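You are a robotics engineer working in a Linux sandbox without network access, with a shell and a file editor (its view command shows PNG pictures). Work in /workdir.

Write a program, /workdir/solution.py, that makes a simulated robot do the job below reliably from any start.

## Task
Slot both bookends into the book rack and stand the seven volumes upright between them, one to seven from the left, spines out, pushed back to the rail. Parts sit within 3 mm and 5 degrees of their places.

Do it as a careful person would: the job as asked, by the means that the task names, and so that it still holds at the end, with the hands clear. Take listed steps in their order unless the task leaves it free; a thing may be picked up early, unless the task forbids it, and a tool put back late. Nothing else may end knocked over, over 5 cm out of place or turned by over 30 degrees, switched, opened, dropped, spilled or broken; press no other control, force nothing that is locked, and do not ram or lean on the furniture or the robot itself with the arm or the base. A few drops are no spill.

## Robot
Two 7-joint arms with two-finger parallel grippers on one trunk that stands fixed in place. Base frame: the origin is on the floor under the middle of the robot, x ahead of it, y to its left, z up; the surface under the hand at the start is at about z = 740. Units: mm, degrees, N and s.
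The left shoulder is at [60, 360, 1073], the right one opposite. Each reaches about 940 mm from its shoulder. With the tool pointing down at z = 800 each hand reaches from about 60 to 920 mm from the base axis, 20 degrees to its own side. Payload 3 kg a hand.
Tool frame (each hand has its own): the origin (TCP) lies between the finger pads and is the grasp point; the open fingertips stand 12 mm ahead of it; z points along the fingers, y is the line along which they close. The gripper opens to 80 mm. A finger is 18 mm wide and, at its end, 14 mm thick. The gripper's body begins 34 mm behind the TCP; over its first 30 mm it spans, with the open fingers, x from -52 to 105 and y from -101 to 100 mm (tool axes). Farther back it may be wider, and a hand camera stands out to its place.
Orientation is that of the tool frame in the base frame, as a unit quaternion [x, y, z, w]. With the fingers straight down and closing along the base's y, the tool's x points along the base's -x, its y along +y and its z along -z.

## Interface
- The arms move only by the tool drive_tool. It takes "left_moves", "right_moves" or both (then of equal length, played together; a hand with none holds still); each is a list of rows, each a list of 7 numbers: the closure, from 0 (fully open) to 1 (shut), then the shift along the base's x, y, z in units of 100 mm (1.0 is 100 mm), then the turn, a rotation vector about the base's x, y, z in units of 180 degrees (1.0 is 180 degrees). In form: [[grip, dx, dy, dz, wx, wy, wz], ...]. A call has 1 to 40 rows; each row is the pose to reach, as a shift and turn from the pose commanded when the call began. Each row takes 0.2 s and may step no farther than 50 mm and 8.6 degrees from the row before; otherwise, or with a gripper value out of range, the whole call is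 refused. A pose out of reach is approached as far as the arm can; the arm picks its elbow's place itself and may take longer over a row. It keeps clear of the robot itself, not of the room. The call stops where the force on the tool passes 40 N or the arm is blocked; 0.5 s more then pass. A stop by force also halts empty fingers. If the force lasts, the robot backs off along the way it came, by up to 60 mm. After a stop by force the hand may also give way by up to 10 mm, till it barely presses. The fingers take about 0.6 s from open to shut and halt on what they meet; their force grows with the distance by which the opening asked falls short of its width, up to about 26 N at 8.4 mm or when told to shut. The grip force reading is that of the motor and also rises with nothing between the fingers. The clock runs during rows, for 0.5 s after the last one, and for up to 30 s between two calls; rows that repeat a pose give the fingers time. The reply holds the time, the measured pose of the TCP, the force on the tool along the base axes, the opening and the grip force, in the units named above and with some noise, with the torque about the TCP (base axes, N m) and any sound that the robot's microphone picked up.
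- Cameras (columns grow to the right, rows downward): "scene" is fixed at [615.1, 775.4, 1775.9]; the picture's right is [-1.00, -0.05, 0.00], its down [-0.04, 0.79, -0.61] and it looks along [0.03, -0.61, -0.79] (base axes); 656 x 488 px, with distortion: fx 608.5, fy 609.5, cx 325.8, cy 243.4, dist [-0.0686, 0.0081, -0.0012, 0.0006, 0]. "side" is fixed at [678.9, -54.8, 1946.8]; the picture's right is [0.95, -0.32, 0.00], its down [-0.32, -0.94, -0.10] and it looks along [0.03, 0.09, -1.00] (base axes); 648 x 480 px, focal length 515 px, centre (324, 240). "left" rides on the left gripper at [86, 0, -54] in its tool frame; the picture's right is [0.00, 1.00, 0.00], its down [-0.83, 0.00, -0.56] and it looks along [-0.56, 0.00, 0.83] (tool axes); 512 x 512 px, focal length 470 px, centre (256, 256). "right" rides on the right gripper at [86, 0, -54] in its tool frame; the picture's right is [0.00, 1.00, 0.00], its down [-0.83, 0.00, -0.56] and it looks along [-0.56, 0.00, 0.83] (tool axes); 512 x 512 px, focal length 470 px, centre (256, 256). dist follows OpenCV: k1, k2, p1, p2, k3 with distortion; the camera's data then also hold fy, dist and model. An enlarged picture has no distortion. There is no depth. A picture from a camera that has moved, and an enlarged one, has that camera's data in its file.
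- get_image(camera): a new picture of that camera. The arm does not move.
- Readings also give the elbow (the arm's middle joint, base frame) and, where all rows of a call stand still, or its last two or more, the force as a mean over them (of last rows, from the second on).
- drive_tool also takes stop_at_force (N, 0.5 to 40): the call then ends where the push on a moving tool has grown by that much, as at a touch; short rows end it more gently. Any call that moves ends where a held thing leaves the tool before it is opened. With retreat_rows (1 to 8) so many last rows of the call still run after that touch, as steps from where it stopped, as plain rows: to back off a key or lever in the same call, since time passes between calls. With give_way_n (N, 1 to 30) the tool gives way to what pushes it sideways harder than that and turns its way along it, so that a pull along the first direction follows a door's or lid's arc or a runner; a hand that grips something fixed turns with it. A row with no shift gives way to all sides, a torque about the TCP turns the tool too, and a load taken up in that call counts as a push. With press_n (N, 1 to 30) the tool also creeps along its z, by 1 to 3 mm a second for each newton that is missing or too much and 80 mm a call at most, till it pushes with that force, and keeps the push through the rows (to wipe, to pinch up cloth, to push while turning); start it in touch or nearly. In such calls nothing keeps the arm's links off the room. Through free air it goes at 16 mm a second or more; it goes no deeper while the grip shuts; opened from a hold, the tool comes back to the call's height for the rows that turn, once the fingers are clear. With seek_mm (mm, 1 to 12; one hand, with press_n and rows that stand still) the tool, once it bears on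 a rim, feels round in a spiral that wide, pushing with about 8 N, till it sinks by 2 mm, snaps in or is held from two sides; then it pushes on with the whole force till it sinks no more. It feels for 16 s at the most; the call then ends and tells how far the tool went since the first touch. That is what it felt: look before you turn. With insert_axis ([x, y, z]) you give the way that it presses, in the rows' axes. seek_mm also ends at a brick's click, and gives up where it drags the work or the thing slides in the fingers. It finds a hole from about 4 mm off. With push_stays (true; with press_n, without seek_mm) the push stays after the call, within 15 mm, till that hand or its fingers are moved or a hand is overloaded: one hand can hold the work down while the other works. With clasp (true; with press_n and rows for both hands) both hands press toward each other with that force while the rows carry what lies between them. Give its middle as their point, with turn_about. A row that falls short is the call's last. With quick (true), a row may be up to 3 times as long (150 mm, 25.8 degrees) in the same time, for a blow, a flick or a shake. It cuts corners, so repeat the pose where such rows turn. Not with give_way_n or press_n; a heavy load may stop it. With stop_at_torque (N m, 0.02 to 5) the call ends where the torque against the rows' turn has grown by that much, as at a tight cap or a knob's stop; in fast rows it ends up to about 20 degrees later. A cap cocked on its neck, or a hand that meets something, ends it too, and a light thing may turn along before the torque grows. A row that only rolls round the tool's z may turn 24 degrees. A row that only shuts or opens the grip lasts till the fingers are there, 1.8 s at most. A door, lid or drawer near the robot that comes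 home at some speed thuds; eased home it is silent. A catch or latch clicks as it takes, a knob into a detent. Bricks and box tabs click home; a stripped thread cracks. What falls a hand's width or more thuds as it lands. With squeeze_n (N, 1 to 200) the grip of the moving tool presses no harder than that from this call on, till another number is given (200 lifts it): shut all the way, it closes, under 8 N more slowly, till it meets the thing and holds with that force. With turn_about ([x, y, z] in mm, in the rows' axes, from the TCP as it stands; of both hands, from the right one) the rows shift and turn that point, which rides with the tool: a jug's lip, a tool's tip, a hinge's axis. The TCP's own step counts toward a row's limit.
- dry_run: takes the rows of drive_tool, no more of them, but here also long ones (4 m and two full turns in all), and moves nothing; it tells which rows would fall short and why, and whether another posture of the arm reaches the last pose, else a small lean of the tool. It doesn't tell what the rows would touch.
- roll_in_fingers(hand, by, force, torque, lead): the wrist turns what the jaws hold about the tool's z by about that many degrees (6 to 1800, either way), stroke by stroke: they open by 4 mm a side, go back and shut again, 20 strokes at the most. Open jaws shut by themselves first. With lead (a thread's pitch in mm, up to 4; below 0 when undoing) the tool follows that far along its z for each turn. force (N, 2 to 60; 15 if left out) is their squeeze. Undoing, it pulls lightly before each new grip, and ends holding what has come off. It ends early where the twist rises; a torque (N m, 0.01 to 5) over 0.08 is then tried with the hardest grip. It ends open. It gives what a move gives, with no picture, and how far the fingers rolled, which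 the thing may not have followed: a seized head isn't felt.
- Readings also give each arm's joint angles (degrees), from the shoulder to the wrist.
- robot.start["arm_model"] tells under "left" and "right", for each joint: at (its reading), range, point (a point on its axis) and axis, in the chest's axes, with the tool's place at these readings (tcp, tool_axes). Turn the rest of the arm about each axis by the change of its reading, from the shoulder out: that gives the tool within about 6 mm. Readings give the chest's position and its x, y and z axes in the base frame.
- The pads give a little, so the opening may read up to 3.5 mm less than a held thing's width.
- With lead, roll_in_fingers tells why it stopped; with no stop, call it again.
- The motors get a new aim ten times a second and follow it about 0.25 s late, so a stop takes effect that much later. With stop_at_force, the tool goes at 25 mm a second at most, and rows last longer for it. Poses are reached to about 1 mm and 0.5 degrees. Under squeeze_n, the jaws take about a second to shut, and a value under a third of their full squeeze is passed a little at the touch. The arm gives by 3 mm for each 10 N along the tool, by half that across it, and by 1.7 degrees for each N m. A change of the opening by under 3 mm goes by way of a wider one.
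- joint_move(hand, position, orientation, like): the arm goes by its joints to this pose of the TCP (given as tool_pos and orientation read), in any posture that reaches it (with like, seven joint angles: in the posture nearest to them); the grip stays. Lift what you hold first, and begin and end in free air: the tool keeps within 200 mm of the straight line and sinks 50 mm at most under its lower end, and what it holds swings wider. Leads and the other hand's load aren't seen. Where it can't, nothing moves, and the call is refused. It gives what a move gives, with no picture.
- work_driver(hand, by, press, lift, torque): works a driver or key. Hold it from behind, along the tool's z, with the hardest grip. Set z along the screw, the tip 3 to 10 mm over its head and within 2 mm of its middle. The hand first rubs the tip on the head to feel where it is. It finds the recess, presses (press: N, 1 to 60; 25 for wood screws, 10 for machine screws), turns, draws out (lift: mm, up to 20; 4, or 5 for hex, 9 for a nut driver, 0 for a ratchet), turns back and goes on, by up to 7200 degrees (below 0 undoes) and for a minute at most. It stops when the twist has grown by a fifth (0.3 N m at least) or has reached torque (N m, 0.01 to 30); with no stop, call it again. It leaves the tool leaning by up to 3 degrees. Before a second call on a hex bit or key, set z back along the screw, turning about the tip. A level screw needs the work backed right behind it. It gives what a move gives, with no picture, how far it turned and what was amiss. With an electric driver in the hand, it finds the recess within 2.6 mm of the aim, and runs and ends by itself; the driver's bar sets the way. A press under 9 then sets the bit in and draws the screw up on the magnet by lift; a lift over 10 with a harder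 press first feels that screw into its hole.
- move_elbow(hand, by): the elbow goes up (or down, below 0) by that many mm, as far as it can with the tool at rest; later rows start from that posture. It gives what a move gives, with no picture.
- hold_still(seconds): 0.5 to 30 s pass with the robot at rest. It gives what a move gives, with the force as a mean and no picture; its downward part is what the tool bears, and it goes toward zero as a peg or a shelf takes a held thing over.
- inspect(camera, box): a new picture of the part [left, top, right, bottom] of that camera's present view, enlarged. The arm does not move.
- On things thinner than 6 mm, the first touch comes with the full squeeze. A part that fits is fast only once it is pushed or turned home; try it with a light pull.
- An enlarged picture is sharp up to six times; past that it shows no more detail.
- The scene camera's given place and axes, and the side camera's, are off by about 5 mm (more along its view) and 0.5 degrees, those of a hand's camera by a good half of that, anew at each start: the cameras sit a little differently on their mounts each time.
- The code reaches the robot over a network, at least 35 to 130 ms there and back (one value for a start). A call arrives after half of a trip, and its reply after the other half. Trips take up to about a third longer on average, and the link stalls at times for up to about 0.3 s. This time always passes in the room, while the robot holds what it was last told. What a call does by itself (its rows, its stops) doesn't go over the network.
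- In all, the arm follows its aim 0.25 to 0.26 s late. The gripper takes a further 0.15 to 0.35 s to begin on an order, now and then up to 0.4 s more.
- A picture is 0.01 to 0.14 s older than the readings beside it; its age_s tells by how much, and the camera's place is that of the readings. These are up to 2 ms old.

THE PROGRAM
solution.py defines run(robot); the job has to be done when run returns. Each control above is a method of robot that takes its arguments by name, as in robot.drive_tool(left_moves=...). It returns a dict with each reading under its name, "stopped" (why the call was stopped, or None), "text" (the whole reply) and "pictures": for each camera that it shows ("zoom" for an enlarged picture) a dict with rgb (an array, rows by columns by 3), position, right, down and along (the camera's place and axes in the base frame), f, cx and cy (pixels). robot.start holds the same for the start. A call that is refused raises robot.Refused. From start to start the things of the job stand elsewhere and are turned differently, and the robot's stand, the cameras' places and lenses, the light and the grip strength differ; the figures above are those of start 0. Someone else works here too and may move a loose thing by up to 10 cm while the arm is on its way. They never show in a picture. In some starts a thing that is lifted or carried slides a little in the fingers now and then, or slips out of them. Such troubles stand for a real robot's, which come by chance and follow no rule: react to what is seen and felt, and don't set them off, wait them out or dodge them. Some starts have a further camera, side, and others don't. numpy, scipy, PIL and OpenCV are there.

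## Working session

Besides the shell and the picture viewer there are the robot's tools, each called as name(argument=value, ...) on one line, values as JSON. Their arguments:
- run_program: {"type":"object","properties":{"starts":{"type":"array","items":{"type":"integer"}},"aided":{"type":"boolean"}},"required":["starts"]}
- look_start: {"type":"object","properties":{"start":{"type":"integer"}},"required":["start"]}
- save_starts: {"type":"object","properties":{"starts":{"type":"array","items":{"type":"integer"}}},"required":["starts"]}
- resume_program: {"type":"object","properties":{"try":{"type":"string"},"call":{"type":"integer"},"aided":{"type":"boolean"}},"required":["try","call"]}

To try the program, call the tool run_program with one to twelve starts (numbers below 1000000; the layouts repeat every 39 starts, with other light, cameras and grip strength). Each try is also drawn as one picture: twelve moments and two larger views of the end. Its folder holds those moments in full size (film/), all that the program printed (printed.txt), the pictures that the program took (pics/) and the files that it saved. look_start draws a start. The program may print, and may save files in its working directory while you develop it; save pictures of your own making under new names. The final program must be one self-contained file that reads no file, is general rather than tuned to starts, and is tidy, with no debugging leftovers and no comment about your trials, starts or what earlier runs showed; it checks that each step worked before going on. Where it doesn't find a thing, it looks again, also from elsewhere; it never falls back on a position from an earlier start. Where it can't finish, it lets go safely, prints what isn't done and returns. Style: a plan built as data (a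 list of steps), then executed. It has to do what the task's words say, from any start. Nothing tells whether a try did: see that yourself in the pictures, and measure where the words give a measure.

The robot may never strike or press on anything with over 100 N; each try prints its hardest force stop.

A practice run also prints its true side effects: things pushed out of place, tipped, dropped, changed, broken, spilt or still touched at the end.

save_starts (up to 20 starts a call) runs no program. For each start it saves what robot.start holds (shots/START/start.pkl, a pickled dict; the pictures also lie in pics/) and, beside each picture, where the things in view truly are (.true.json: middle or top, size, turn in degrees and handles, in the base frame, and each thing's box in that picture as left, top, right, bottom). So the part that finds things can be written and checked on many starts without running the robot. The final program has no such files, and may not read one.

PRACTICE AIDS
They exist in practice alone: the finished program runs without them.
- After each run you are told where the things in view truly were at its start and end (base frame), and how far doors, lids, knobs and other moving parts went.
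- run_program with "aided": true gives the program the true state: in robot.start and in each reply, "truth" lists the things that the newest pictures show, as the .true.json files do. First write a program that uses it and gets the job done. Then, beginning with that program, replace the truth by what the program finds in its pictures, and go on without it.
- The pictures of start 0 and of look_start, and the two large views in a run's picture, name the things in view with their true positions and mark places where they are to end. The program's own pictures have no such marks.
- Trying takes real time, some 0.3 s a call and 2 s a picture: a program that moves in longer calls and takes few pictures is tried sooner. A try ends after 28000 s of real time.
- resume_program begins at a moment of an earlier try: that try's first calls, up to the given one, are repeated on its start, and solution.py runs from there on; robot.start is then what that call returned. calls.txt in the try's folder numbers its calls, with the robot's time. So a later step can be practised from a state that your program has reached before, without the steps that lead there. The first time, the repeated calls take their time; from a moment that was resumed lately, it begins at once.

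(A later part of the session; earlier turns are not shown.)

```bash
cd /workdir; ls; wc -l src/*.py; cat src/70_job.py
```

```text
dev
pics
runs
shots
solution.py
src
start0
summ.py
summ.txt
  116 src/10_head.py
  131 src/20_view.py
   94 src/30_rack.py
  189 src/40_parts.py
  276 src/50_reach.py
  129 src/60_arms.py
  549 src/70_job.py
 1484 total


# ---------------------------------------------------------------- the job

LOOKOUTS = [("left", 545, 180), ("right", 545, -270), ("left", 355, 180), ("right", 355, -270),
            ("left", 680, 260), ("right", 680, -200), ("left", 460, 340), ("right", 460, -100),
            ("left", 600, 40), ("right", 600, -400)]
FOOT = (0, 0, -BOOK_HEIGHT / 2)
CORNER = np.array([0, -PLATE[1] / 2, -PLATE[2] / 2])
LAST = max(THICKNESS)


def size_of(thing):
    return volume_size(thing) if thing in THICKNESS else PLATE


def meeting_pose(giver):
    """Where a volume is passed on: tilted, its spine toward the giver and its top toward the taker."""
    return shift(600, 0, 1050) @ turn("z", 90 + SIDE[giver] * 90) @ turn("x", -45)


class Job:
    """What is known of the things, and the steps that move them. A thing is a volume's
    number, or for a bookend the name of the hand on whose side it waits."""

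    def __init__(self, robot):
        self.arms = Arms(robot)
        self.rack = None
        self.rack_trail = []    # every place where the rack has stood
        self.rail_grips = []    # every tool pose at which the rack has been reached for
        self.stored = {}        # thing: its pose in its holder, as last seen there
        self.held = {}          # thing: the hand, and the tool's pose in the thing's frame
        self.placed = {}        # thing: its pose in the rack's frame
        self.worker = {}        # thing: the hand that put it there
        self.slots = {}         # bookend: -1 for the left slot, 1 for the right one
        self.spines = {}        # volume: the Pattern of its spine
        self.slid = dict.fromkeys(THICKNESS, 0.0)    # volume: how far it has been slid in its holder

    def home(self, number):
        return self.stored[number] @ shift(z=-self.slid[number])

    def boxes(self, but=None):
        """The volumes and bookends, as boxes that may block a view."""
        poses = {**self.stored, **{thing: self.rack @ pose for thing, pose in self.placed.items()},
                 **{thing: self.arms.tool(hand) @ inverse(grip) for thing, (hand, grip) in self.held.items()}}
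        return [box(pose, size_of(thing) + (4 if thing in THICKNESS else 12, 4, 4))
                for thing, pose in poses.items() if thing != but]

    def free_hands(self):
        return [hand for hand in HANDS if not self.arms.loaded(hand)]

    def approach(self, tool, opening, hand=None):
        """Brings the free hand that reaches it best to a pose, the given one if that will do."""
        hand = max(self.free_hands(), key=lambda h: min(spare_reach(h, raised(tool, CLEAR_EMPTY)), 20) + (h == hand))
        self.arms.park(OTHER[hand])
        self.arms.opening[hand] = opening
        self.arms.travel(hand, tool)
        return hand

    def clear_hands(self):
        for hand in sorted(HANDS, key=lambda hand: -SIDE[hand] * self.arms.tool(hand)[1, 3]):
            self.arms.park(hand)

    def regroup(self):
        """After a trouble: draws the hands back and looks afresh at what may have moved."""
        self.clear_hands()
        for thing, (hand, _) in list(self.held.items()):
            if not self.arms.loaded(hand):
                del self.held[thing], self.stored[thing]
        if self.rack is not None and not self.measure_rack(self.rack):
            self.find_rack()

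    def let_go(self):
        self.put_back()
        self.clear_hands()

    # ------------------------------------------------------------ finding things

    def overviews(self):
        """Pictures of the table from above, from one place after another."""
        for hand, x, y in LOOKOUTS:
            if hand in self.free_hands():
                self.arms.park(OTHER[hand])
                self.arms.opening[hand] = 80
                self.arms.travel(hand, shift(x, y, 1230) @ turn("y", 10) @ DOWN)
                yield self.arms.look(hand)

    def find_rack(self):
        self.clear_hands()
        fixed = (self.arms.look(camera) for camera in self.arms.robot.start["pictures"] if camera not in HANDS)
        for view in itertools.chain(fixed, self.overviews()):
            rack = spot_rack(view)
            if rack is not None and self.measure_rack(rack):
                return
        raise Trouble("the rack is not to be seen")

    def measure_rack(self, rack):
        """Looks at the rack from several sides. That gives its place, and the hand cameras' true poses."""
        views, middle = [], carry(rack, (0, 0, DECK))
        for hand in self.free_hands():
            self.arms.park(OTHER[hand])
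            self.arms.opening[hand] = 80
            rings = ([aimed(middle, SIDE[hand] * yaw, tilt, distance) for tilt, distance in
                      ((5, 330), (15, 370), (25, 440))] for yaw in range(20, -81, -10))
            rings = [[pose for pose in ring if spare_reach(hand, pose) > 15] for ring in rings]
            poses = [ring[0] for ring in rings if ring]
            for k in sorted({0, len(poses) // 2, len(poses) - 1} if poses else ()):
                self.arms.travel(hand, poses[k])
                views.append(self.arms.look(hand))
        if not views:
            return False
        mounts = dict(self.arms.mounts)
        rack, _ = fit_rack(views, rack, (24, 12), self.boxes())
        rack, (rim, _) = fit_rack(views, rack, (10, 5, 3, 2), self.boxes(), None if self.placed else mounts)
        log("measure", len(views), xyz(rack), rim, miss("book rack", rack), *mounts.values())  # dev
        if rim > 0.75:
            self.rack, self.arms.mounts = rack, mounts
            self.rack_trail.append(rack)
        return rim > 0.75

    def check_rack(self, view):
        """Brings the rack's place up to date."""
        rack, (rim, _) = fit_rack([view], self.rack, (16, 8, 4, 2), self.boxes())
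        log("  rack", difference(np.eye(4), inverse(self.rack) @ rack)[[0, 1, 5]], rim, miss("book rack", rack))  # dev
        if rim < 0.7:
            raise Trouble("the rack is not where it was")
        self.rack = rack

    def find_volumes(self):
        wanted, matches, found = set(THICKNESS) - set(self.placed) - set(self.held), [], {}
        views = self.overviews()
        while not wanted <= set(found):
            view = next(views, None)
            if view is None:
                raise Trouble(f"volumes {sorted(wanted - set(found))} are not to be seen")
            matches += spine_matches(view)
            found = best_matches(matches)
        self.stored.update({number: found[number] for number in wanted})
        log("volumes", *["%d %s" % (n, miss(n, found[n])[5:22]) for n in sorted(wanted)])  # dev

    def find_bookend(self, hand):
        """Looks for a bookend beyond either end of the row of volumes on this side."""
        row = sorted((book for book in map(self.home, THICKNESS) if nearer_hand(book) == hand),
                     key=lambda book: -SIDE[hand] * book[1, 3])
        self.arms.park(OTHER[hand])
        self.arms.opening[hand] = 80
        for book, outward in zip(row[:1] + row[-1:], (SIDE[hand], -SIDE[hand])):
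            guess = on_table(*book[:2, 3], wrap(2 * yaw_of(book) + 180) / 2 - 90, TABLE + HOLDER_FLOOR)
            guess = guess @ shift(-outward * (HOLDER_PITCH + 1.5), 0, PLATE[2] / 2)
            for yaw in (70, 45):
                tool = guess @ shift(-outward * 40, 0, 200) @ turn("z", -outward * yaw) @ FRONT
                if spare_reach(hand, tool) > 5:
                    self.arms.travel(hand, tool)
                    plate, score = fit_bookend(self.arms.look(hand), guess, 12, 12)
                    log("bookend", hand, score, miss("slot-in bookend", plate))  # dev
                    if score > 18:
                        self.stored[hand] = on_table(*carry(plate, (0, 0, 30))[:2], yaw_of(guess), guess[2, 3])
                        return
        raise Trouble(f"the bookend on the {hand} is not to be seen")

    # ------------------------------------------------------------ making the work reachable

    def set_rack(self):
        """Moves the rack until both hands reach all of it."""
        for _ in range(8):
            planner = RackPlanner({number: self.home(number) for number in THICKNESS},
                                  [self.stored[hand] for hand in HANDS if hand in self.stored], self.rack_trail)
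            if planner.well_placed(self.rack[None])[0]:
                return
            self.let_go()
            ways = [way for way in planner.moves(self.rack)
                    if all(max(apart(self.rack @ way[1], tried)) > 6 for tried in self.rail_grips)]
            for hand, grip, path, lifted in ways[:12]:
                path = planner.carried(hand, grip, self.rack, path[0]) if lifted else path
                before = self.rack @ grip @ shift(z=-45)
                if self.arms.can_follow(hand, [raised(before, CLEAR_EMPTY), before,
                                               *[rack @ grip for rack in (self.rack, *path)]]):
                    log("move rack", hand, "lift" if lifted else "tow", grip[:3, 3], grip[:3, 2], xyz(path[-1]))  # dev
                    self.move_rack(hand, grip, path, lifted)
                    break
            else:
                self.rail_grips.clear()
                break
        raise Trouble("the rack cannot be brought within reach of both hands")

    def move_rack(self, hand, grip, path, lifted):
        """Takes the rack by its rail and moves it; whatever happens, sets it down and finds it again."""
        arms, tool = self.arms, self.rack @ grip
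        self.rail_grips.append(tool)
        arms.opening[hand] = 42
        arms.travel(hand, raised(tool @ shift(z=-45), CLEAR_EMPTY))
        arms.go(hand, tool @ shift(z=-45), step=20)
        holds = arms.feel(hand, tool, 6, 2) < 3 and 10 < arms.grip(hand, 0) < 26
        if holds and lifted:
            arms.drive(hand, way(hand, tool, shift(z=12) @ tool, 4) + [shift(z=12) @ tool] * 3)
            holds = arms.force(hand)[2] < -11 and abs(arms.reading[hand + "_torque"] @ tool[:3, 1]) < 0.35
        log("  rail", holds, arms.width(hand), arms.reading[hand + "_ft_force"], arms.reading[hand + "_torque"] @ tool[:3, :3])  # dev
        if holds:
            arms.drive(hand, route(hand, [arms.tool(hand), *(path @ grip)], 16 if lifted else 8))
        if lifted and arms.loaded(hand):
            arms.feel(hand, (0, 0, tool[2, 3] - 2 - arms.tool(hand)[2, 3]), 16, 2)
        rack, holds = arms.tool(hand) @ inverse(grip), holds and arms.loaded(hand)
        log("  down", holds, xyz(rack), arms.width(hand), arms.reading[hand + "_ft_force"], arms.reading[hand + "_torque"])  # dev
        arms.grip(hand, 42)
        arms.go(hand, arms.tool(hand) @ shift(z=-45), step=15)
        if not (holds and self.measure_rack(on_table(*rack[:2, 3], yaw_of(rack)))):
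            self.find_rack()

    def slide_volumes(self):
        """Slides those volumes along their holder that the filled rack would keep the hand from."""
        for number in THICKNESS:
            if -20 <= offset_needed(self.stored[number], self.rack[None])[0] <= 6:
                continue
            wanted = np.clip(1.1 * offset_needed(self.home(number), self.rack[None])[0], -MOST_SLIDE, MOST_SLIDE)
            if abs(wanted - self.slid[number]) < 1:
                continue
            self.put_back()
            hand = self.grasp_volume(number, 0)
            start = self.arms.tool(hand)
            self.arms.go(hand, shift(z=4) @ start, step=4)
            self.arms.feel(hand, self.stored[number][:3, 2] * (wanted - self.slid[number]), 6, 3)
            self.arms.feel(hand, (0, 0, -5), 4)
            slide = (self.arms.tool(hand) - start)[:3, 3] @ self.stored[number][:3, 2]
            self.stored[number] = self.stored[number] @ shift(z=slide)
            self.slid[number] += slide
            log("  slid", number, wanted, slide)  # dev
            self.release(number, 5)

    # ------------------------------------------------------------ taking things and passing them on

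    def hover(self, hand, tool, opening):
        """Brings the open fingers to just over a grip."""
        self.arms.opening[hand] = opening
        self.arms.go(hand, raised(tool, self.arms.tool(hand)[2, 3]), shift(z=48) @ tool)
        self.arms.settle(hand, (0, 0, 0), tool[:3, 3], 0.6)

    def take(self, thing, hand, pose, grip):
        """Moves the open fingers in, shuts them, and makes sure that they have the thing."""
        arms, start, opening = self.arms, self.arms.tool(hand), self.arms.opening[hand]
        left = arms.feel(hand, (pose @ grip - start)[:3, 3], 6, 2)
        width = arms.grip(hand, 0) if left < 16 else 0
        log("  take", thing, left, width, arms.reading[hand + "_ft_force"], arms.reading[hand + "_torque"])  # dev
        if abs(width - size_of(thing)[0]) > 0.9:
            arms.grip(hand, opening)
            arms.go(hand, start, step=10)
            raise Trouble(f"the {hand} hand did not get what it reached for")
        self.held[thing] = hand, centred(inverse(pose) @ arms.tool(hand))

    def release(self, thing, play):
        """Opens the fingers by that much more than a thing's thickness and lifts them off it."""
        hand = self.held.pop(thing)[0]
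        self.arms.grip(hand, size_of(thing)[0] + play)
        self.arms.go(hand, shift(z=50) @ self.arms.tool(hand), step=12)

    def put_back(self):
        """Stands what the hands hold in its holder again."""
        for thing, (hand, grip) in list(self.held.items()):
            tool = self.stored[thing] @ (BY_SPINE if thing in THICKNESS else BY_EDGE)
            hanging = inverse(grip)[2]
            tool[2, 3] = TABLE + HOLDER_FLOOR + hanging[3] + np.abs(hanging[:3]) @ size_of(thing) / 2
            self.arms.park(OTHER[hand])
            self.arms.travel(hand, shift(z=OVER_HOLDERS) @ tool)
            for aside in (0, 2.5, -2.5):
                self.arms.go(hand, tool @ shift(0, aside, -50), step=10)
                if self.arms.feel(hand, (0, 0, -53), 4, 2) < 12:
                    break
            self.release(thing, 5)

    def grasp_volume(self, number, offset=None):
        """Takes a volume in its holder by the spine, off its middle as far as the rack makes necessary."""
        if number not in self.stored:
            self.find_volumes()
        if offset is None:
            offset = np.clip(offset_needed(self.stored[number], self.rack[None])[0], -60, MOST_TOPWARD)
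        arms, hand, grip = self.arms, nearer_hand(self.stored[number]), shift(z=offset) @ BY_SPINE
        arms.park(OTHER[hand])
        arms.opening[hand] = 60
        arms.travel(hand, self.stored[number] @ BY_SPINE @ shift(20, 0, -136))
        view = arms.look(hand)
        book, score = sketched_spine(number).align(view, self.stored[number], (10, 0, 10, 0, 4, 0))
        log("volume", number, offset, score, difference(self.stored[number], book)[[0, 1, 5]], miss(number, book))  # dev
        if score > 0.7:
            self.stored[number], self.spines[number] = book, photographed_spine(view, number, book)
            self.hover(hand, book @ grip, THICKNESS[number] + 5)
            _, score = self.spines[number].align(arms.look(hand), book, (3, 2, 3, 0, 0, 0))
            log("  again", score)  # dev
        if score <= 0.7:
            del self.stored[number]
            raise Trouble(f"volume {number} is not where it was")
        self.take(number, hand, book, grip)
        return hand

    def check_hold(self, number, view):
        """Measures how a volume sits in the fingers."""
        (hand, grip), spine = self.held[number], self.spines[number]
        tool = self.arms.tool(hand)
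        book, score = spine.align(view, tool @ inverse(grip), (1.9, 26, 26, 30, 0, 0), pivot=grip[:3, 3])
        log("  hold", score, difference(grip, inverse(book) @ tool)[:4], self.arms.width(hand), miss(number, book))  # dev
        if score < 0.7:
            raise Trouble(f"volume {number} is not seen in the {hand} hand")
        self.held[number] = hand, centred(inverse(book) @ tool)
        return self.held[number][1]

    def pass_volume(self, number):
        """Passes a volume from the hand that has its spine to the one that takes its top."""
        arms, (giver, grip) = self.arms, self.held[number]
        taker, meeting = OTHER[giver], meeting_pose(giver)
        arms.park(taker)
        arms.travel(giver, meeting @ grip, 1040)
        arms.opening[taker] = THICKNESS[number] + 30
        aslant = meeting @ shift(SIDE[giver] * 35) @ BY_TOP @ turn("z", SIDE[giver] * -20)
        arms.go(taker, aslant @ shift(z=-110), aslant @ shift(z=-75))
        grip = self.check_hold(number, arms.look(taker))
        book = arms.tool(giver) @ inverse(grip)
        arms.go(taker, book @ BY_TOP @ shift(z=-50))
        self.take(number, taker, book, BY_TOP)
        arms.grip(giver, THICKNESS[number] + 22)
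        arms.go(giver, arms.tool(giver) @ shift(z=-100))
        arms.park(giver)

    # ------------------------------------------------------------ the bookends

    def slot_bookend(self, hand):
        if not self.placed:
            self.set_rack()
            self.slide_volumes()
            ways = [{hand: end * SIDE[hand] for hand in HANDS} for end in (-1, 1)]
            self.slots = max(ways, key=lambda slots: min(
                spare_reach(hand, self.rack @ bookend_place(end) @ shift(z=OVER_HOLDERS) @ BY_EDGE)
                for hand, end in slots.items()))
        if hand not in self.held and hand not in self.placed:
            self.find_bookend(hand)
            self.hover(hand, self.stored[hand] @ BY_EDGE, 30)
            self.take(hand, hand, self.stored[hand], BY_EDGE)
            self.arms.go(hand, shift(z=40) @ self.arms.tool(hand), step=8)
        if hand in self.held:
            self.present_bookend(hand, self.slots[hand])
            self.insert_bookend(hand, self.slots[hand])
        plate, score = fit_bookend(self.front_view(hand), self.rack @ self.placed[hand], 3, 3)
        log("  slotted", score, difference(self.placed[hand], inverse(self.rack) @ plate)[[0, 1, 4]], miss("slot-in bookend", plate))  # dev
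        if score < 9:
            raise Doubt(f"the {hand} bookend is not seen in its slot")

    def present_bookend(self, hand, end):
        """Rests a bookend on the deck beside its slot and grips it anew, which sets it square in
        the fingers. Then measures where its foot is."""
        arms, grip = self.arms, self.held[hand][1]
        resting = shift(-end * 14, 0, SLOT_DEPTH) @ bookend_place(end)
        arms.park(OTHER[hand])
        arms.travel(hand, self.rack @ resting @ shift(z=OVER_HOLDERS - SLOT_DEPTH) @ grip, 1020)
        self.check_rack(arms.look(hand))
        arms.go(hand, self.rack @ resting @ shift(z=65) @ grip, step=15)
        arms.feel(hand, (0, 0, -57), 4, 3)
        self.check_rack(arms.look(hand))
        arms.settle(hand, (0, 0, 0), (self.rack @ resting @ grip)[:3, 3], 1.5)
        left = arms.feel(hand, (0, 0, -12), 3)
        log("  rest", left, carry(inverse(self.rack) @ arms.tool(hand), carry(inverse(grip), CORNER)))  # dev
        arms.grip(hand, 7)
        arms.drive(hand, way(hand, arms.tool(hand), self.rack @ resting @ BY_EDGE, 4))
        arms.grip(hand, 0)
        grip = centred(inverse(self.rack @ resting) @ arms.tool(hand))
        self.held[hand] = hand, grip
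        arms.go(hand, shift(z=8) @ arms.tool(hand), step=4)
        tip = plate_tip(arms.look(hand), arms.tool(hand) @ inverse(grip))
        if tip is None:
            raise Trouble(f"the foot of the {hand} bookend is not to be seen")
        self.held[hand] = hand, inverse(shift(*tip)) @ grip
        log("  tip", *tip, arms.width(hand), miss("slot-in bookend", arms.tool(hand) @ inverse(self.held[hand][1])))  # dev

    def insert_bookend(self, hand, end):
        """Dips the near corner into the slot, draws it to the slot's end, levels the plate and sinks it."""
        arms, grip = self.arms, self.held[hand][1]
        corner = carry(inverse(grip), CORNER)

        def corner_at(x, y, z, pitch):
            return (self.rack @ shift(end * SLOT_X + x, y - SLOT_HALF[1], DECK + z)
                    @ turn("x", pitch) @ shift(*-CORNER) @ grip)

        def depth():
            return TABLE + DECK - carry(arms.tool(hand), corner)[2]

        for x in (0, 1.2, -1.2, 2.4, -2.4):
            arms.go(hand, corner_at(x, 6, 6, 4), step=8)
            arms.settle(hand, corner, carry(corner_at(x, 6, 6, 4), corner), 0.6)
            if arms.feel(hand, (0, 0, -10.5), 4) < 2.5:
                arms.feel(hand, corner_at(x, -1.5, -4.5, 4), 4)
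                arms.feel(hand, corner_at(x, -2, -5.5, 0), 5)
                for _ in range(3):
                    log("   sink", depth(), arms.reading[hand + "_ft_force"], arms.reading[hand + "_torque"])  # dev
                    if arms.feel(hand, 0.15 * arms.force(hand) * (1, 1, 0) - (0, 0, SLOT_DEPTH + 1 - depth()), 6) < 3:
                        break
            log("  insert", x, depth(), arms.reading[hand + "_ft_force"], arms.reading[hand + "_torque"])  # dev
            if depth() > SLOT_DEPTH - 6:
                self.placed[hand] = bookend_place(end)
                self.release(hand, 28)
                return
            arms.go(hand, shift(z=depth() + 8) @ arms.tool(hand), step=5)
        raise Trouble(f"the {hand} bookend does not go into its slot")

    def spread_bookend(self):
        """With one finger, tips the right bookend outward in its slot, so that the last volume fits in."""
        start = self.rack @ shift(SLOT_X - 10 + 40, -25, 205) @ FRONT
        hand = self.approach(start, 80)
        self.arms.settle(hand, (0, 0, 0), start[:3, 3])
        left = self.arms.feel(hand, (0, 0, -26), 4, 2)
        rest = self.arms.feel(hand, self.rack[:3, 0] * 13, 3)
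        log("  spread", hand, left, rest)  # dev
        self.arms.go(hand, start, step=8)

    def snug_bookend(self, end):
        """Tips a bookend from whatever lean it has up against the volumes."""
        start, goal = (self.rack @ shift(end * (SLOT_X + x), -25, 178) @ FRONT for x in (32, 13.8))
        hand = self.approach(start, 0)
        left = self.arms.feel(hand, (goal - self.arms.tool(hand))[:3, 3], 3)
        self.arms.go(hand, start, step=3)
        log("  snug", left)  # dev

    # ------------------------------------------------------------ the volumes

    def stand_volume(self, number):
        if number == LAST and number not in self.placed:
            self.spread_bookend()
        if number not in self.held and number not in self.placed:
            hand = self.grasp_volume(number)
            self.arms.go(hand, shift(z=40) @ self.arms.tool(hand), step=8)
        if number in self.held and abs(self.held[number][1][2, 2]) < 0.7:
            self.pass_volume(number)
        if number in self.held:
            self.set_down(number)
        self.push_home(number)
        self.check_row(number)

    def set_down(self, number):
        """Lowers a volume into the row, so far forward that the fingers stay in front of the others."""
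        arms, (hand, grip), place = self.arms, self.held[number], volume_place(number)
        place[1, 3] = PROUD - grip[1, 3]
        arms.park(OTHER[hand])
        arms.travel(hand, self.rack @ place @ shift(5, 0, OVER_ROW) @ grip, 1070)
        view = arms.look(hand)
        grip = self.check_hold(number, view)
        self.check_rack(view)
        place[1, 3] = PROUD - grip[1, 3]
        foot, stand = carry(inverse(grip), FOOT), carry(self.rack @ place, FOOT)
        for aside in (2.5, 4.5, 1) if number == LAST else (9, 14):
            entry = self.rack @ place @ shift(aside, 0, BOOK_HEIGHT + 10)
            arms.go(hand, entry @ grip, step=10)
            arms.settle(hand, foot, carry(entry, FOOT), 0.5)
            if arms.feel(hand, (0, 0, -26), 4, 1.5) < 2.5 or not arms.loaded(hand):
                break
        else:
            raise Trouble(f"volume {number} does not go into the row")
        if arms.feel(hand, stand + (0, 0, 6) - carry(arms.tool(hand), foot), 6, 4) > 12 and arms.loaded(hand):
            raise Trouble(f"volume {number} met something on its way down")
        if arms.loaded(hand):
            arms.settle(hand, foot, stand)
            left = arms.feel(hand, (0, 0, -15), 4, 0.8)
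            log("  down", left, carry(inverse(self.rack) @ arms.tool(hand), foot) - carry(place, FOOT), arms.reading[hand + "_ft_force"], arms.reading[hand + "_torque"])  # dev
        self.worker[number], self.placed[number] = self.held.pop(number)[0], place
        arms.grip(hand, THICKNESS[number] + 12)
        arms.go(hand, self.rack @ shift(place[0, 3], -115, 165) @ FRONT, step=12)

    def push_home(self, number, deeper=0.0):
        """Pushes a volume back to the rail with the shut fingers, rising a little to ease it onto the deck."""
        arms, hand, x = self.arms, self.worker[number], volume_place(number)[0, 3]
        start, end = self.rack @ shift(x, deeper) @ PUSH
        arms.opening[hand] = 0
        if apart(arms.tool(hand), start)[0] > 40:
            arms.park(OTHER[hand])
            arms.travel(hand, start)
        arms.grip(hand, 0)
        arms.go(hand, start, step=15)
        for _ in range(8):
            left = arms.feel(hand, (end - arms.tool(hand))[:3, 3], 6, 1.5)
            log("  push", left, arms.reading[hand + "_ft_force"])  # dev
            if left < 1.5:
                break
        arms.go(hand, self.rack @ shift(x, -90, 152) @ FRONT, step=10)
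        self.placed[number] = volume_place(number)

    def front_view(self, hand):
        view = self.arms.look(self.approach(self.rack @ shift(0, -170, 260) @ FRONT, 80, hand))
        self.check_rack(view)
        return view

    def volume_error(self, number, view):
        """How far a volume is to the right of and behind its place, and its lean; far off if it isn't seen."""
        place = self.rack @ volume_place(number)
        book, score = self.spines[number].align(view, place, (4, 8, 0, 0, 2, 0), pivot=FOOT)
        log("  stands", number, score, difference(np.eye(4), inverse(place) @ book)[[0, 1, 4]], miss(number, book))  # dev
        return difference(np.eye(4), inverse(place) @ book)[[0, 1, 4]] if score > 0.75 else (0, -99, 0)

    def check_row(self, *numbers):
        """Looks at these volumes from the front, and pushes again those that are not back at the rail."""
        for repeat in range(3):
            view = self.front_view(self.worker[numbers[-1]])
            errors = {number: self.volume_error(number, view) for number in numbers}
            proud = [number for number in numbers if errors[number][1] < -1.7]
            if not proud or repeat == 2:
                break
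            for number in proud:
                self.push_home(number, 0.5 * repeat)
        amiss = [number for number in numbers if (np.abs(errors[number]) > (3.5, 3, 3)).any()]
        if amiss:
            raise Doubt(f"volumes {amiss} are not seen in their places")


PLAN = [
    ("find the rack", Job.find_rack),
    ("find the volumes", Job.find_volumes),
    *[(f"find the {hand} bookend", Job.find_bookend, hand) for hand in HANDS],
    ("set the rack within reach", Job.set_rack),
    ("make way for the hands", Job.slide_volumes),
    *[(f"slot the {hand} bookend", Job.slot_bookend, hand) for hand in HANDS],
    *[(f"stand volume {number}", Job.stand_volume, number) for number in THICKNESS],
    *[(f"close up the {side} end of the row", Job.snug_bookend, -SIDE[side]) for side in HANDS],
    ("check the row", Job.check_row, *THICKNESS),
    ("take the hands away", Job.clear_hands),
]
ATTEMPTS = 3


def attempt(job, name, action, *arguments):
    """Tries a step a few times. Returns None once it has worked, or else the last trouble."""
    log("==", name)  # dev
    trouble = None
    for _ in range(ATTEMPTS):
        try:
            if trouble:
                job.regroup()
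            return action(job, *arguments)
        except (Trouble, job.arms.robot.Refused) as caught:
            trouble = caught
            print(f"{name}: {trouble}")
            log("TROUBLE", trouble)  # dev
            job.arms.look("scene")  # dev
    return trouble


def run(robot):
    job, undone = Job(robot), []
    for index, step in enumerate(PLAN):
        trouble = attempt(job, *step)
        if isinstance(trouble, Doubt):
            undone.append(step[0])
        elif trouble:
            undone += [name for name, *_ in PLAN[index:]]
            attempt(job, "let go", Job.let_go)
            break
    print("Not done: " + ", ".join(undone) if undone else "Done.")
```

```bash
cd /workdir; cat src/10_head.py src/60_arms.py
```

```text
"""Slots two bookends into a book rack and stands seven volumes between them.

The rack is first set down where both hands reach it. The volumes lie spine up, so
one hand lifts each by the spine and passes it to the other, which stands it on the
rack a little proud of the row and then pushes it back to the rail.

Frames (mm, degrees). Rack: origin on the table under its middle, x to the right as
seen from its front, y toward the rail, z up. Volume and bookend: origin in the middle,
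x through the thickness, y from spine to fore-edge, z from foot to top.
"""
import itertools

import cv2
import numpy as np
from scipy.ndimage import gaussian_filter1d, maximum_filter
from scipy.optimize import least_squares
from scipy.spatial import ConvexHull, KDTree
from scipy.spatial.transform import Rotation

HANDS = ("left", "right")
SIDE = {"left": 1, "right": -1}
OTHER = {"left": "right", "right": "left"}

TABLE = 740.0
RACK_HALF = (115.0, 68.0)
DECK, RAIL_TOP, RAIL_FACE = 28.0, 68.0, 54.0
SLOT_X, SLOT_HALF, SLOT_DEPTH = 82.5, (1.7, 50.6), 20.0
RACK_BEVEL, SLOT_BEVEL = 1.2, 2.2
HOLDER_FLOOR, HOLDER_PITCH = 8.0, 49.0
PLATE = np.array([2.0, 100.0, 165.0])
BOOK_DEPTH, BOOK_HEIGHT = 105.0, 150.0
THICKNESS = {1: 22.0, 2: 19.0, 3: 26.0, 4: 21.0, 5: 24.0, 6: 18.0, 7: 27.0}
COLOUR = {1: (165, 45, 45), 2: (215, 120, 45), 3: (210, 185, 45), 4: (55, 125, 70),
          5: (55, 145, 155), 6: (45, 85, 170), 7: (115, 75, 180)}


class Trouble(Exception):
    """A step did not work."""


class Doubt(Trouble):
    """A step was carried out, but a look at the result did not confirm it."""


# ---------------------------------------------------------------- poses

def shift(x=0.0, y=0.0, z=0.0):
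    pose = np.eye(4)
    pose[:3, 3] = x, y, z
    return pose


def turn(axis, degrees):
    pose = np.eye(4)
    pose[:3, :3] = Rotation.from_euler(axis, degrees, degrees=True).as_matrix()
    return pose


def twist(six):
    """The pose given by a shift and a rotation vector; or many of them."""
    six = np.array(six, float)
    pose = np.tile(np.eye(4), six.shape[:-1] + (1, 1))
    pose[..., :3, 3] = six[..., :3]
    pose[..., :3, :3] = Rotation.from_rotvec(six[..., 3:], degrees=True).as_matrix()
    return pose


def on_table(x, y, yaw, z=TABLE):
    return shift(x, y, z) @ turn("z", yaw)


def yaw_of(pose):
    return np.degrees(np.arctan2(pose[1, 0], pose[0, 0]))


def wrap(degrees):
    return (degrees + 180.0) % 360.0 - 180.0


def inverse(pose):
    return np.linalg.inv(pose)


def carry(pose, points):
    return np.asarray(points, float) @ pose[:3, :3].T + pose[:3, 3]


def carry_all(poses, points):
    """The points as carried by each of many poses."""
    return points @ poses[:, :3, :3].transpose(0, 2, 1) + poses[:, None, :3, 3]


def difference(start, end):
    """Shift and rotation vector, in base axes, from one pose to another."""
    spin = Rotation.from_matrix(end[:3, :3] @ start[:3, :3].T).as_rotvec(degrees=True)
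    return np.concatenate([end[:3, 3] - start[:3, 3], spin])


def moved(pose, six):
    """The pose after a shift and a turn about its own origin, in base axes."""
    out = twist(six)
    out[:3, :3] = out[:3, :3] @ pose[:3, :3]
    out[:3, 3] += pose[:3, 3]
    return out


def apart(a, b):
    six = difference(a, b)
    return np.linalg.norm(six[:3]), np.linalg.norm(six[3:])


def box(pose, size, centre=(0, 0, 0)):
    return pose @ shift(*centre), np.asarray(size, float) / 2


DOWN = turn("y", 180)


# ---------------------------------------------------------------- moving the hands

CLEAR_EMPTY, CLEAR_LOADED = 965.0, 1075.0


def way(hand, start, goal, step):
    """Poses on a straight line, turning the way round that the wrist can follow."""
    first, last = wrist_angles(hand, start)[0], wrist_angles(hand, goal)[0]
    leaning = turn("z", -first) @ start
    lean = difference(leaning, turn("z", -last) @ goal) * (0, 0, 0, 1, 1, 1)
    count = max(apart(start, goal)[0] / step, (abs(last - first) + np.linalg.norm(lean)) / min(7, step / 4), 1)
    poses = []
    for part in np.linspace(0, 1, int(np.ceil(count)) + 1)[1:]:
        poses.append(turn("z", first + part * (last - first)) @ twist(part * lean) @ leaning)
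        poses[-1][:3, 3] = start[:3, 3] + part * (goal[:3, 3] - start[:3, 3])
    return poses


def route(hand, poses, step):
    """The ways from each of the poses to the next."""
    return [pose for start, goal in zip(poses, poses[1:]) if max(apart(start, goal)) > 0.1
            for pose in way(hand, start, goal, step)]


def raised(pose, height):
    return shift(z=max(height - pose[2, 3], 0)) @ pose


def aimed(target, yaw, tilt, distance):
    """The tool pose from which the hand's camera looks straight at the target."""
    return (shift(*target) @ turn("z", yaw) @ turn("y", -tilt) @ DOWN
            @ shift(0.561 * distance - 86, 0, 54 - 0.828 * distance))


class Arms:
    """The two hands: their readings, their moves and their cameras."""

    def __init__(self, robot):
        self.robot, self.reading = robot, robot.start
        self.opening = {hand: 80.0 for hand in HANDS}
        self.mounts = {hand: np.zeros(6) for hand in HANDS}

    def tool(self, hand):
        pose = shift(*self.reading[hand + "_tool_pos"])
        pose[:3, :3] = Rotation.from_quat(self.reading[hand + "_orientation"]).as_matrix()
        return pose

    def width(self, hand):
        return self.reading[hand + "_gripper_width"]

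    def force(self, hand):
        return np.array(self.reading[hand + "_ft_force"])

    def loaded(self, hand):
        return self.opening[hand] == 0 and self.width(hand) > 0.9

    def look(self, camera):
        picture = self.robot.get_image(camera=camera)["pictures"][camera]
        hands = [part for hand in HANDS for part in hand_boxes(self.tool(hand), self.width(hand))]
        return View(picture, camera, self.mounts.get(camera), hands)

    def rows(self, hand, poses):
        sixes = np.array([difference(self.tool(hand), pose) for pose in poses]) / np.repeat((100, 180), 3)
        return {hand + "_moves": [[1 - self.opening[hand] / 80, *six] for six in sixes.round(6).tolist()]}

    def drive(self, hand, poses, **options):
        """Plays the poses as rows. Returns why the robot stopped on the way, or None."""
        while poses:
            count = next((k for k, pose in enumerate(poses[:40]) if apart(self.tool(hand), pose)[1] > 100), 40)
            self.reading = self.robot.drive_tool(**self.rows(hand, poses[:count]), **options)
            if self.reading["stopped"] or apart(self.tool(hand), poses[:count][-1])[0] > 10:
                return self.reading["stopped"]
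            poses = poses[count:]
        return None

    def can_follow(self, hand, goals):
        poses = route(hand, [self.tool(hand), *goals], 40)
        poses = poses[::-(len(poses) // 40 + 1)][::-1]
        return "every row is in reach" in self.robot.dry_run(**self.rows(hand, poses))["text"]

    def go(self, hand, *goals, step=40.0):
        """Moves through free air to one pose after another, and makes sure of each."""
        for goal in goals:
            if apart(self.tool(hand), goal)[0] < 2 and apart(self.tool(hand), goal)[1] < 0.7:
                continue
            for _ in range(3):
                stopped = self.drive(hand, way(hand, self.tool(hand), goal, step) + [goal])
                if stopped:
                    raise Trouble(f"the {hand} hand was stopped: {stopped}")
                distance, angle = apart(self.tool(hand), goal)
                if distance < 4 and angle < 2.5:
                    break
            else:
                raise Trouble(f"the {hand} hand does not reach {goal[:3, 3].round()}")

    def travel(self, hand, goal, height=None):
        """Goes to the goal at a height where neither the hand nor its load meets anything."""
        loaded = self.loaded(hand)
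        height = height or (CLEAR_LOADED if loaded else CLEAR_EMPTY)
        self.go(hand, raised(self.tool(hand), height), raised(goal, height), goal, step=25 if loaded else 40)

    def park(self, hand):
        self.travel(hand, shift(400, SIDE[hand] * 430, 1100) @ DOWN)
        if abs(self.reading[hand + "_joint angles"][2]) > 25:
            self.reading = self.robot.move_elbow(hand=hand, by=200)

    def settle(self, hand, point, target, within=0.4):
        """Without turning, brings a point of the tool's frame to the target's x and y."""
        for _ in range(6):
            error = (target - carry(self.tool(hand), point))[:2]
            if np.linalg.norm(error) < within:
                break
            error *= 1 if np.linalg.norm(error) > 1.5 else 0.6
            self.drive(hand, way(hand, self.tool(hand), shift(*error) @ self.tool(hand), 10))

    def feel(self, hand, goal, force, step=1.0):
        """Moves to a pose, or by an offset, until the hand meets something. Returns the way left."""
        start = self.tool(hand)
        goal = goal if np.ndim(goal) == 2 else shift(*goal) @ start
        self.drive(hand, way(hand, start, goal, step), stop_at_force=force)
        return float((goal - self.tool(hand))[:3, 3] @ (goal - start)[:3, 3] / apart(start, goal)[0])

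    def grip(self, hand, opening, **options):
        """Opens or shuts the fingers. Returns their width."""
        self.opening[hand] = opening
        self.drive(hand, [self.tool(hand)] * 4, **options)
        return self.width(hand)
```

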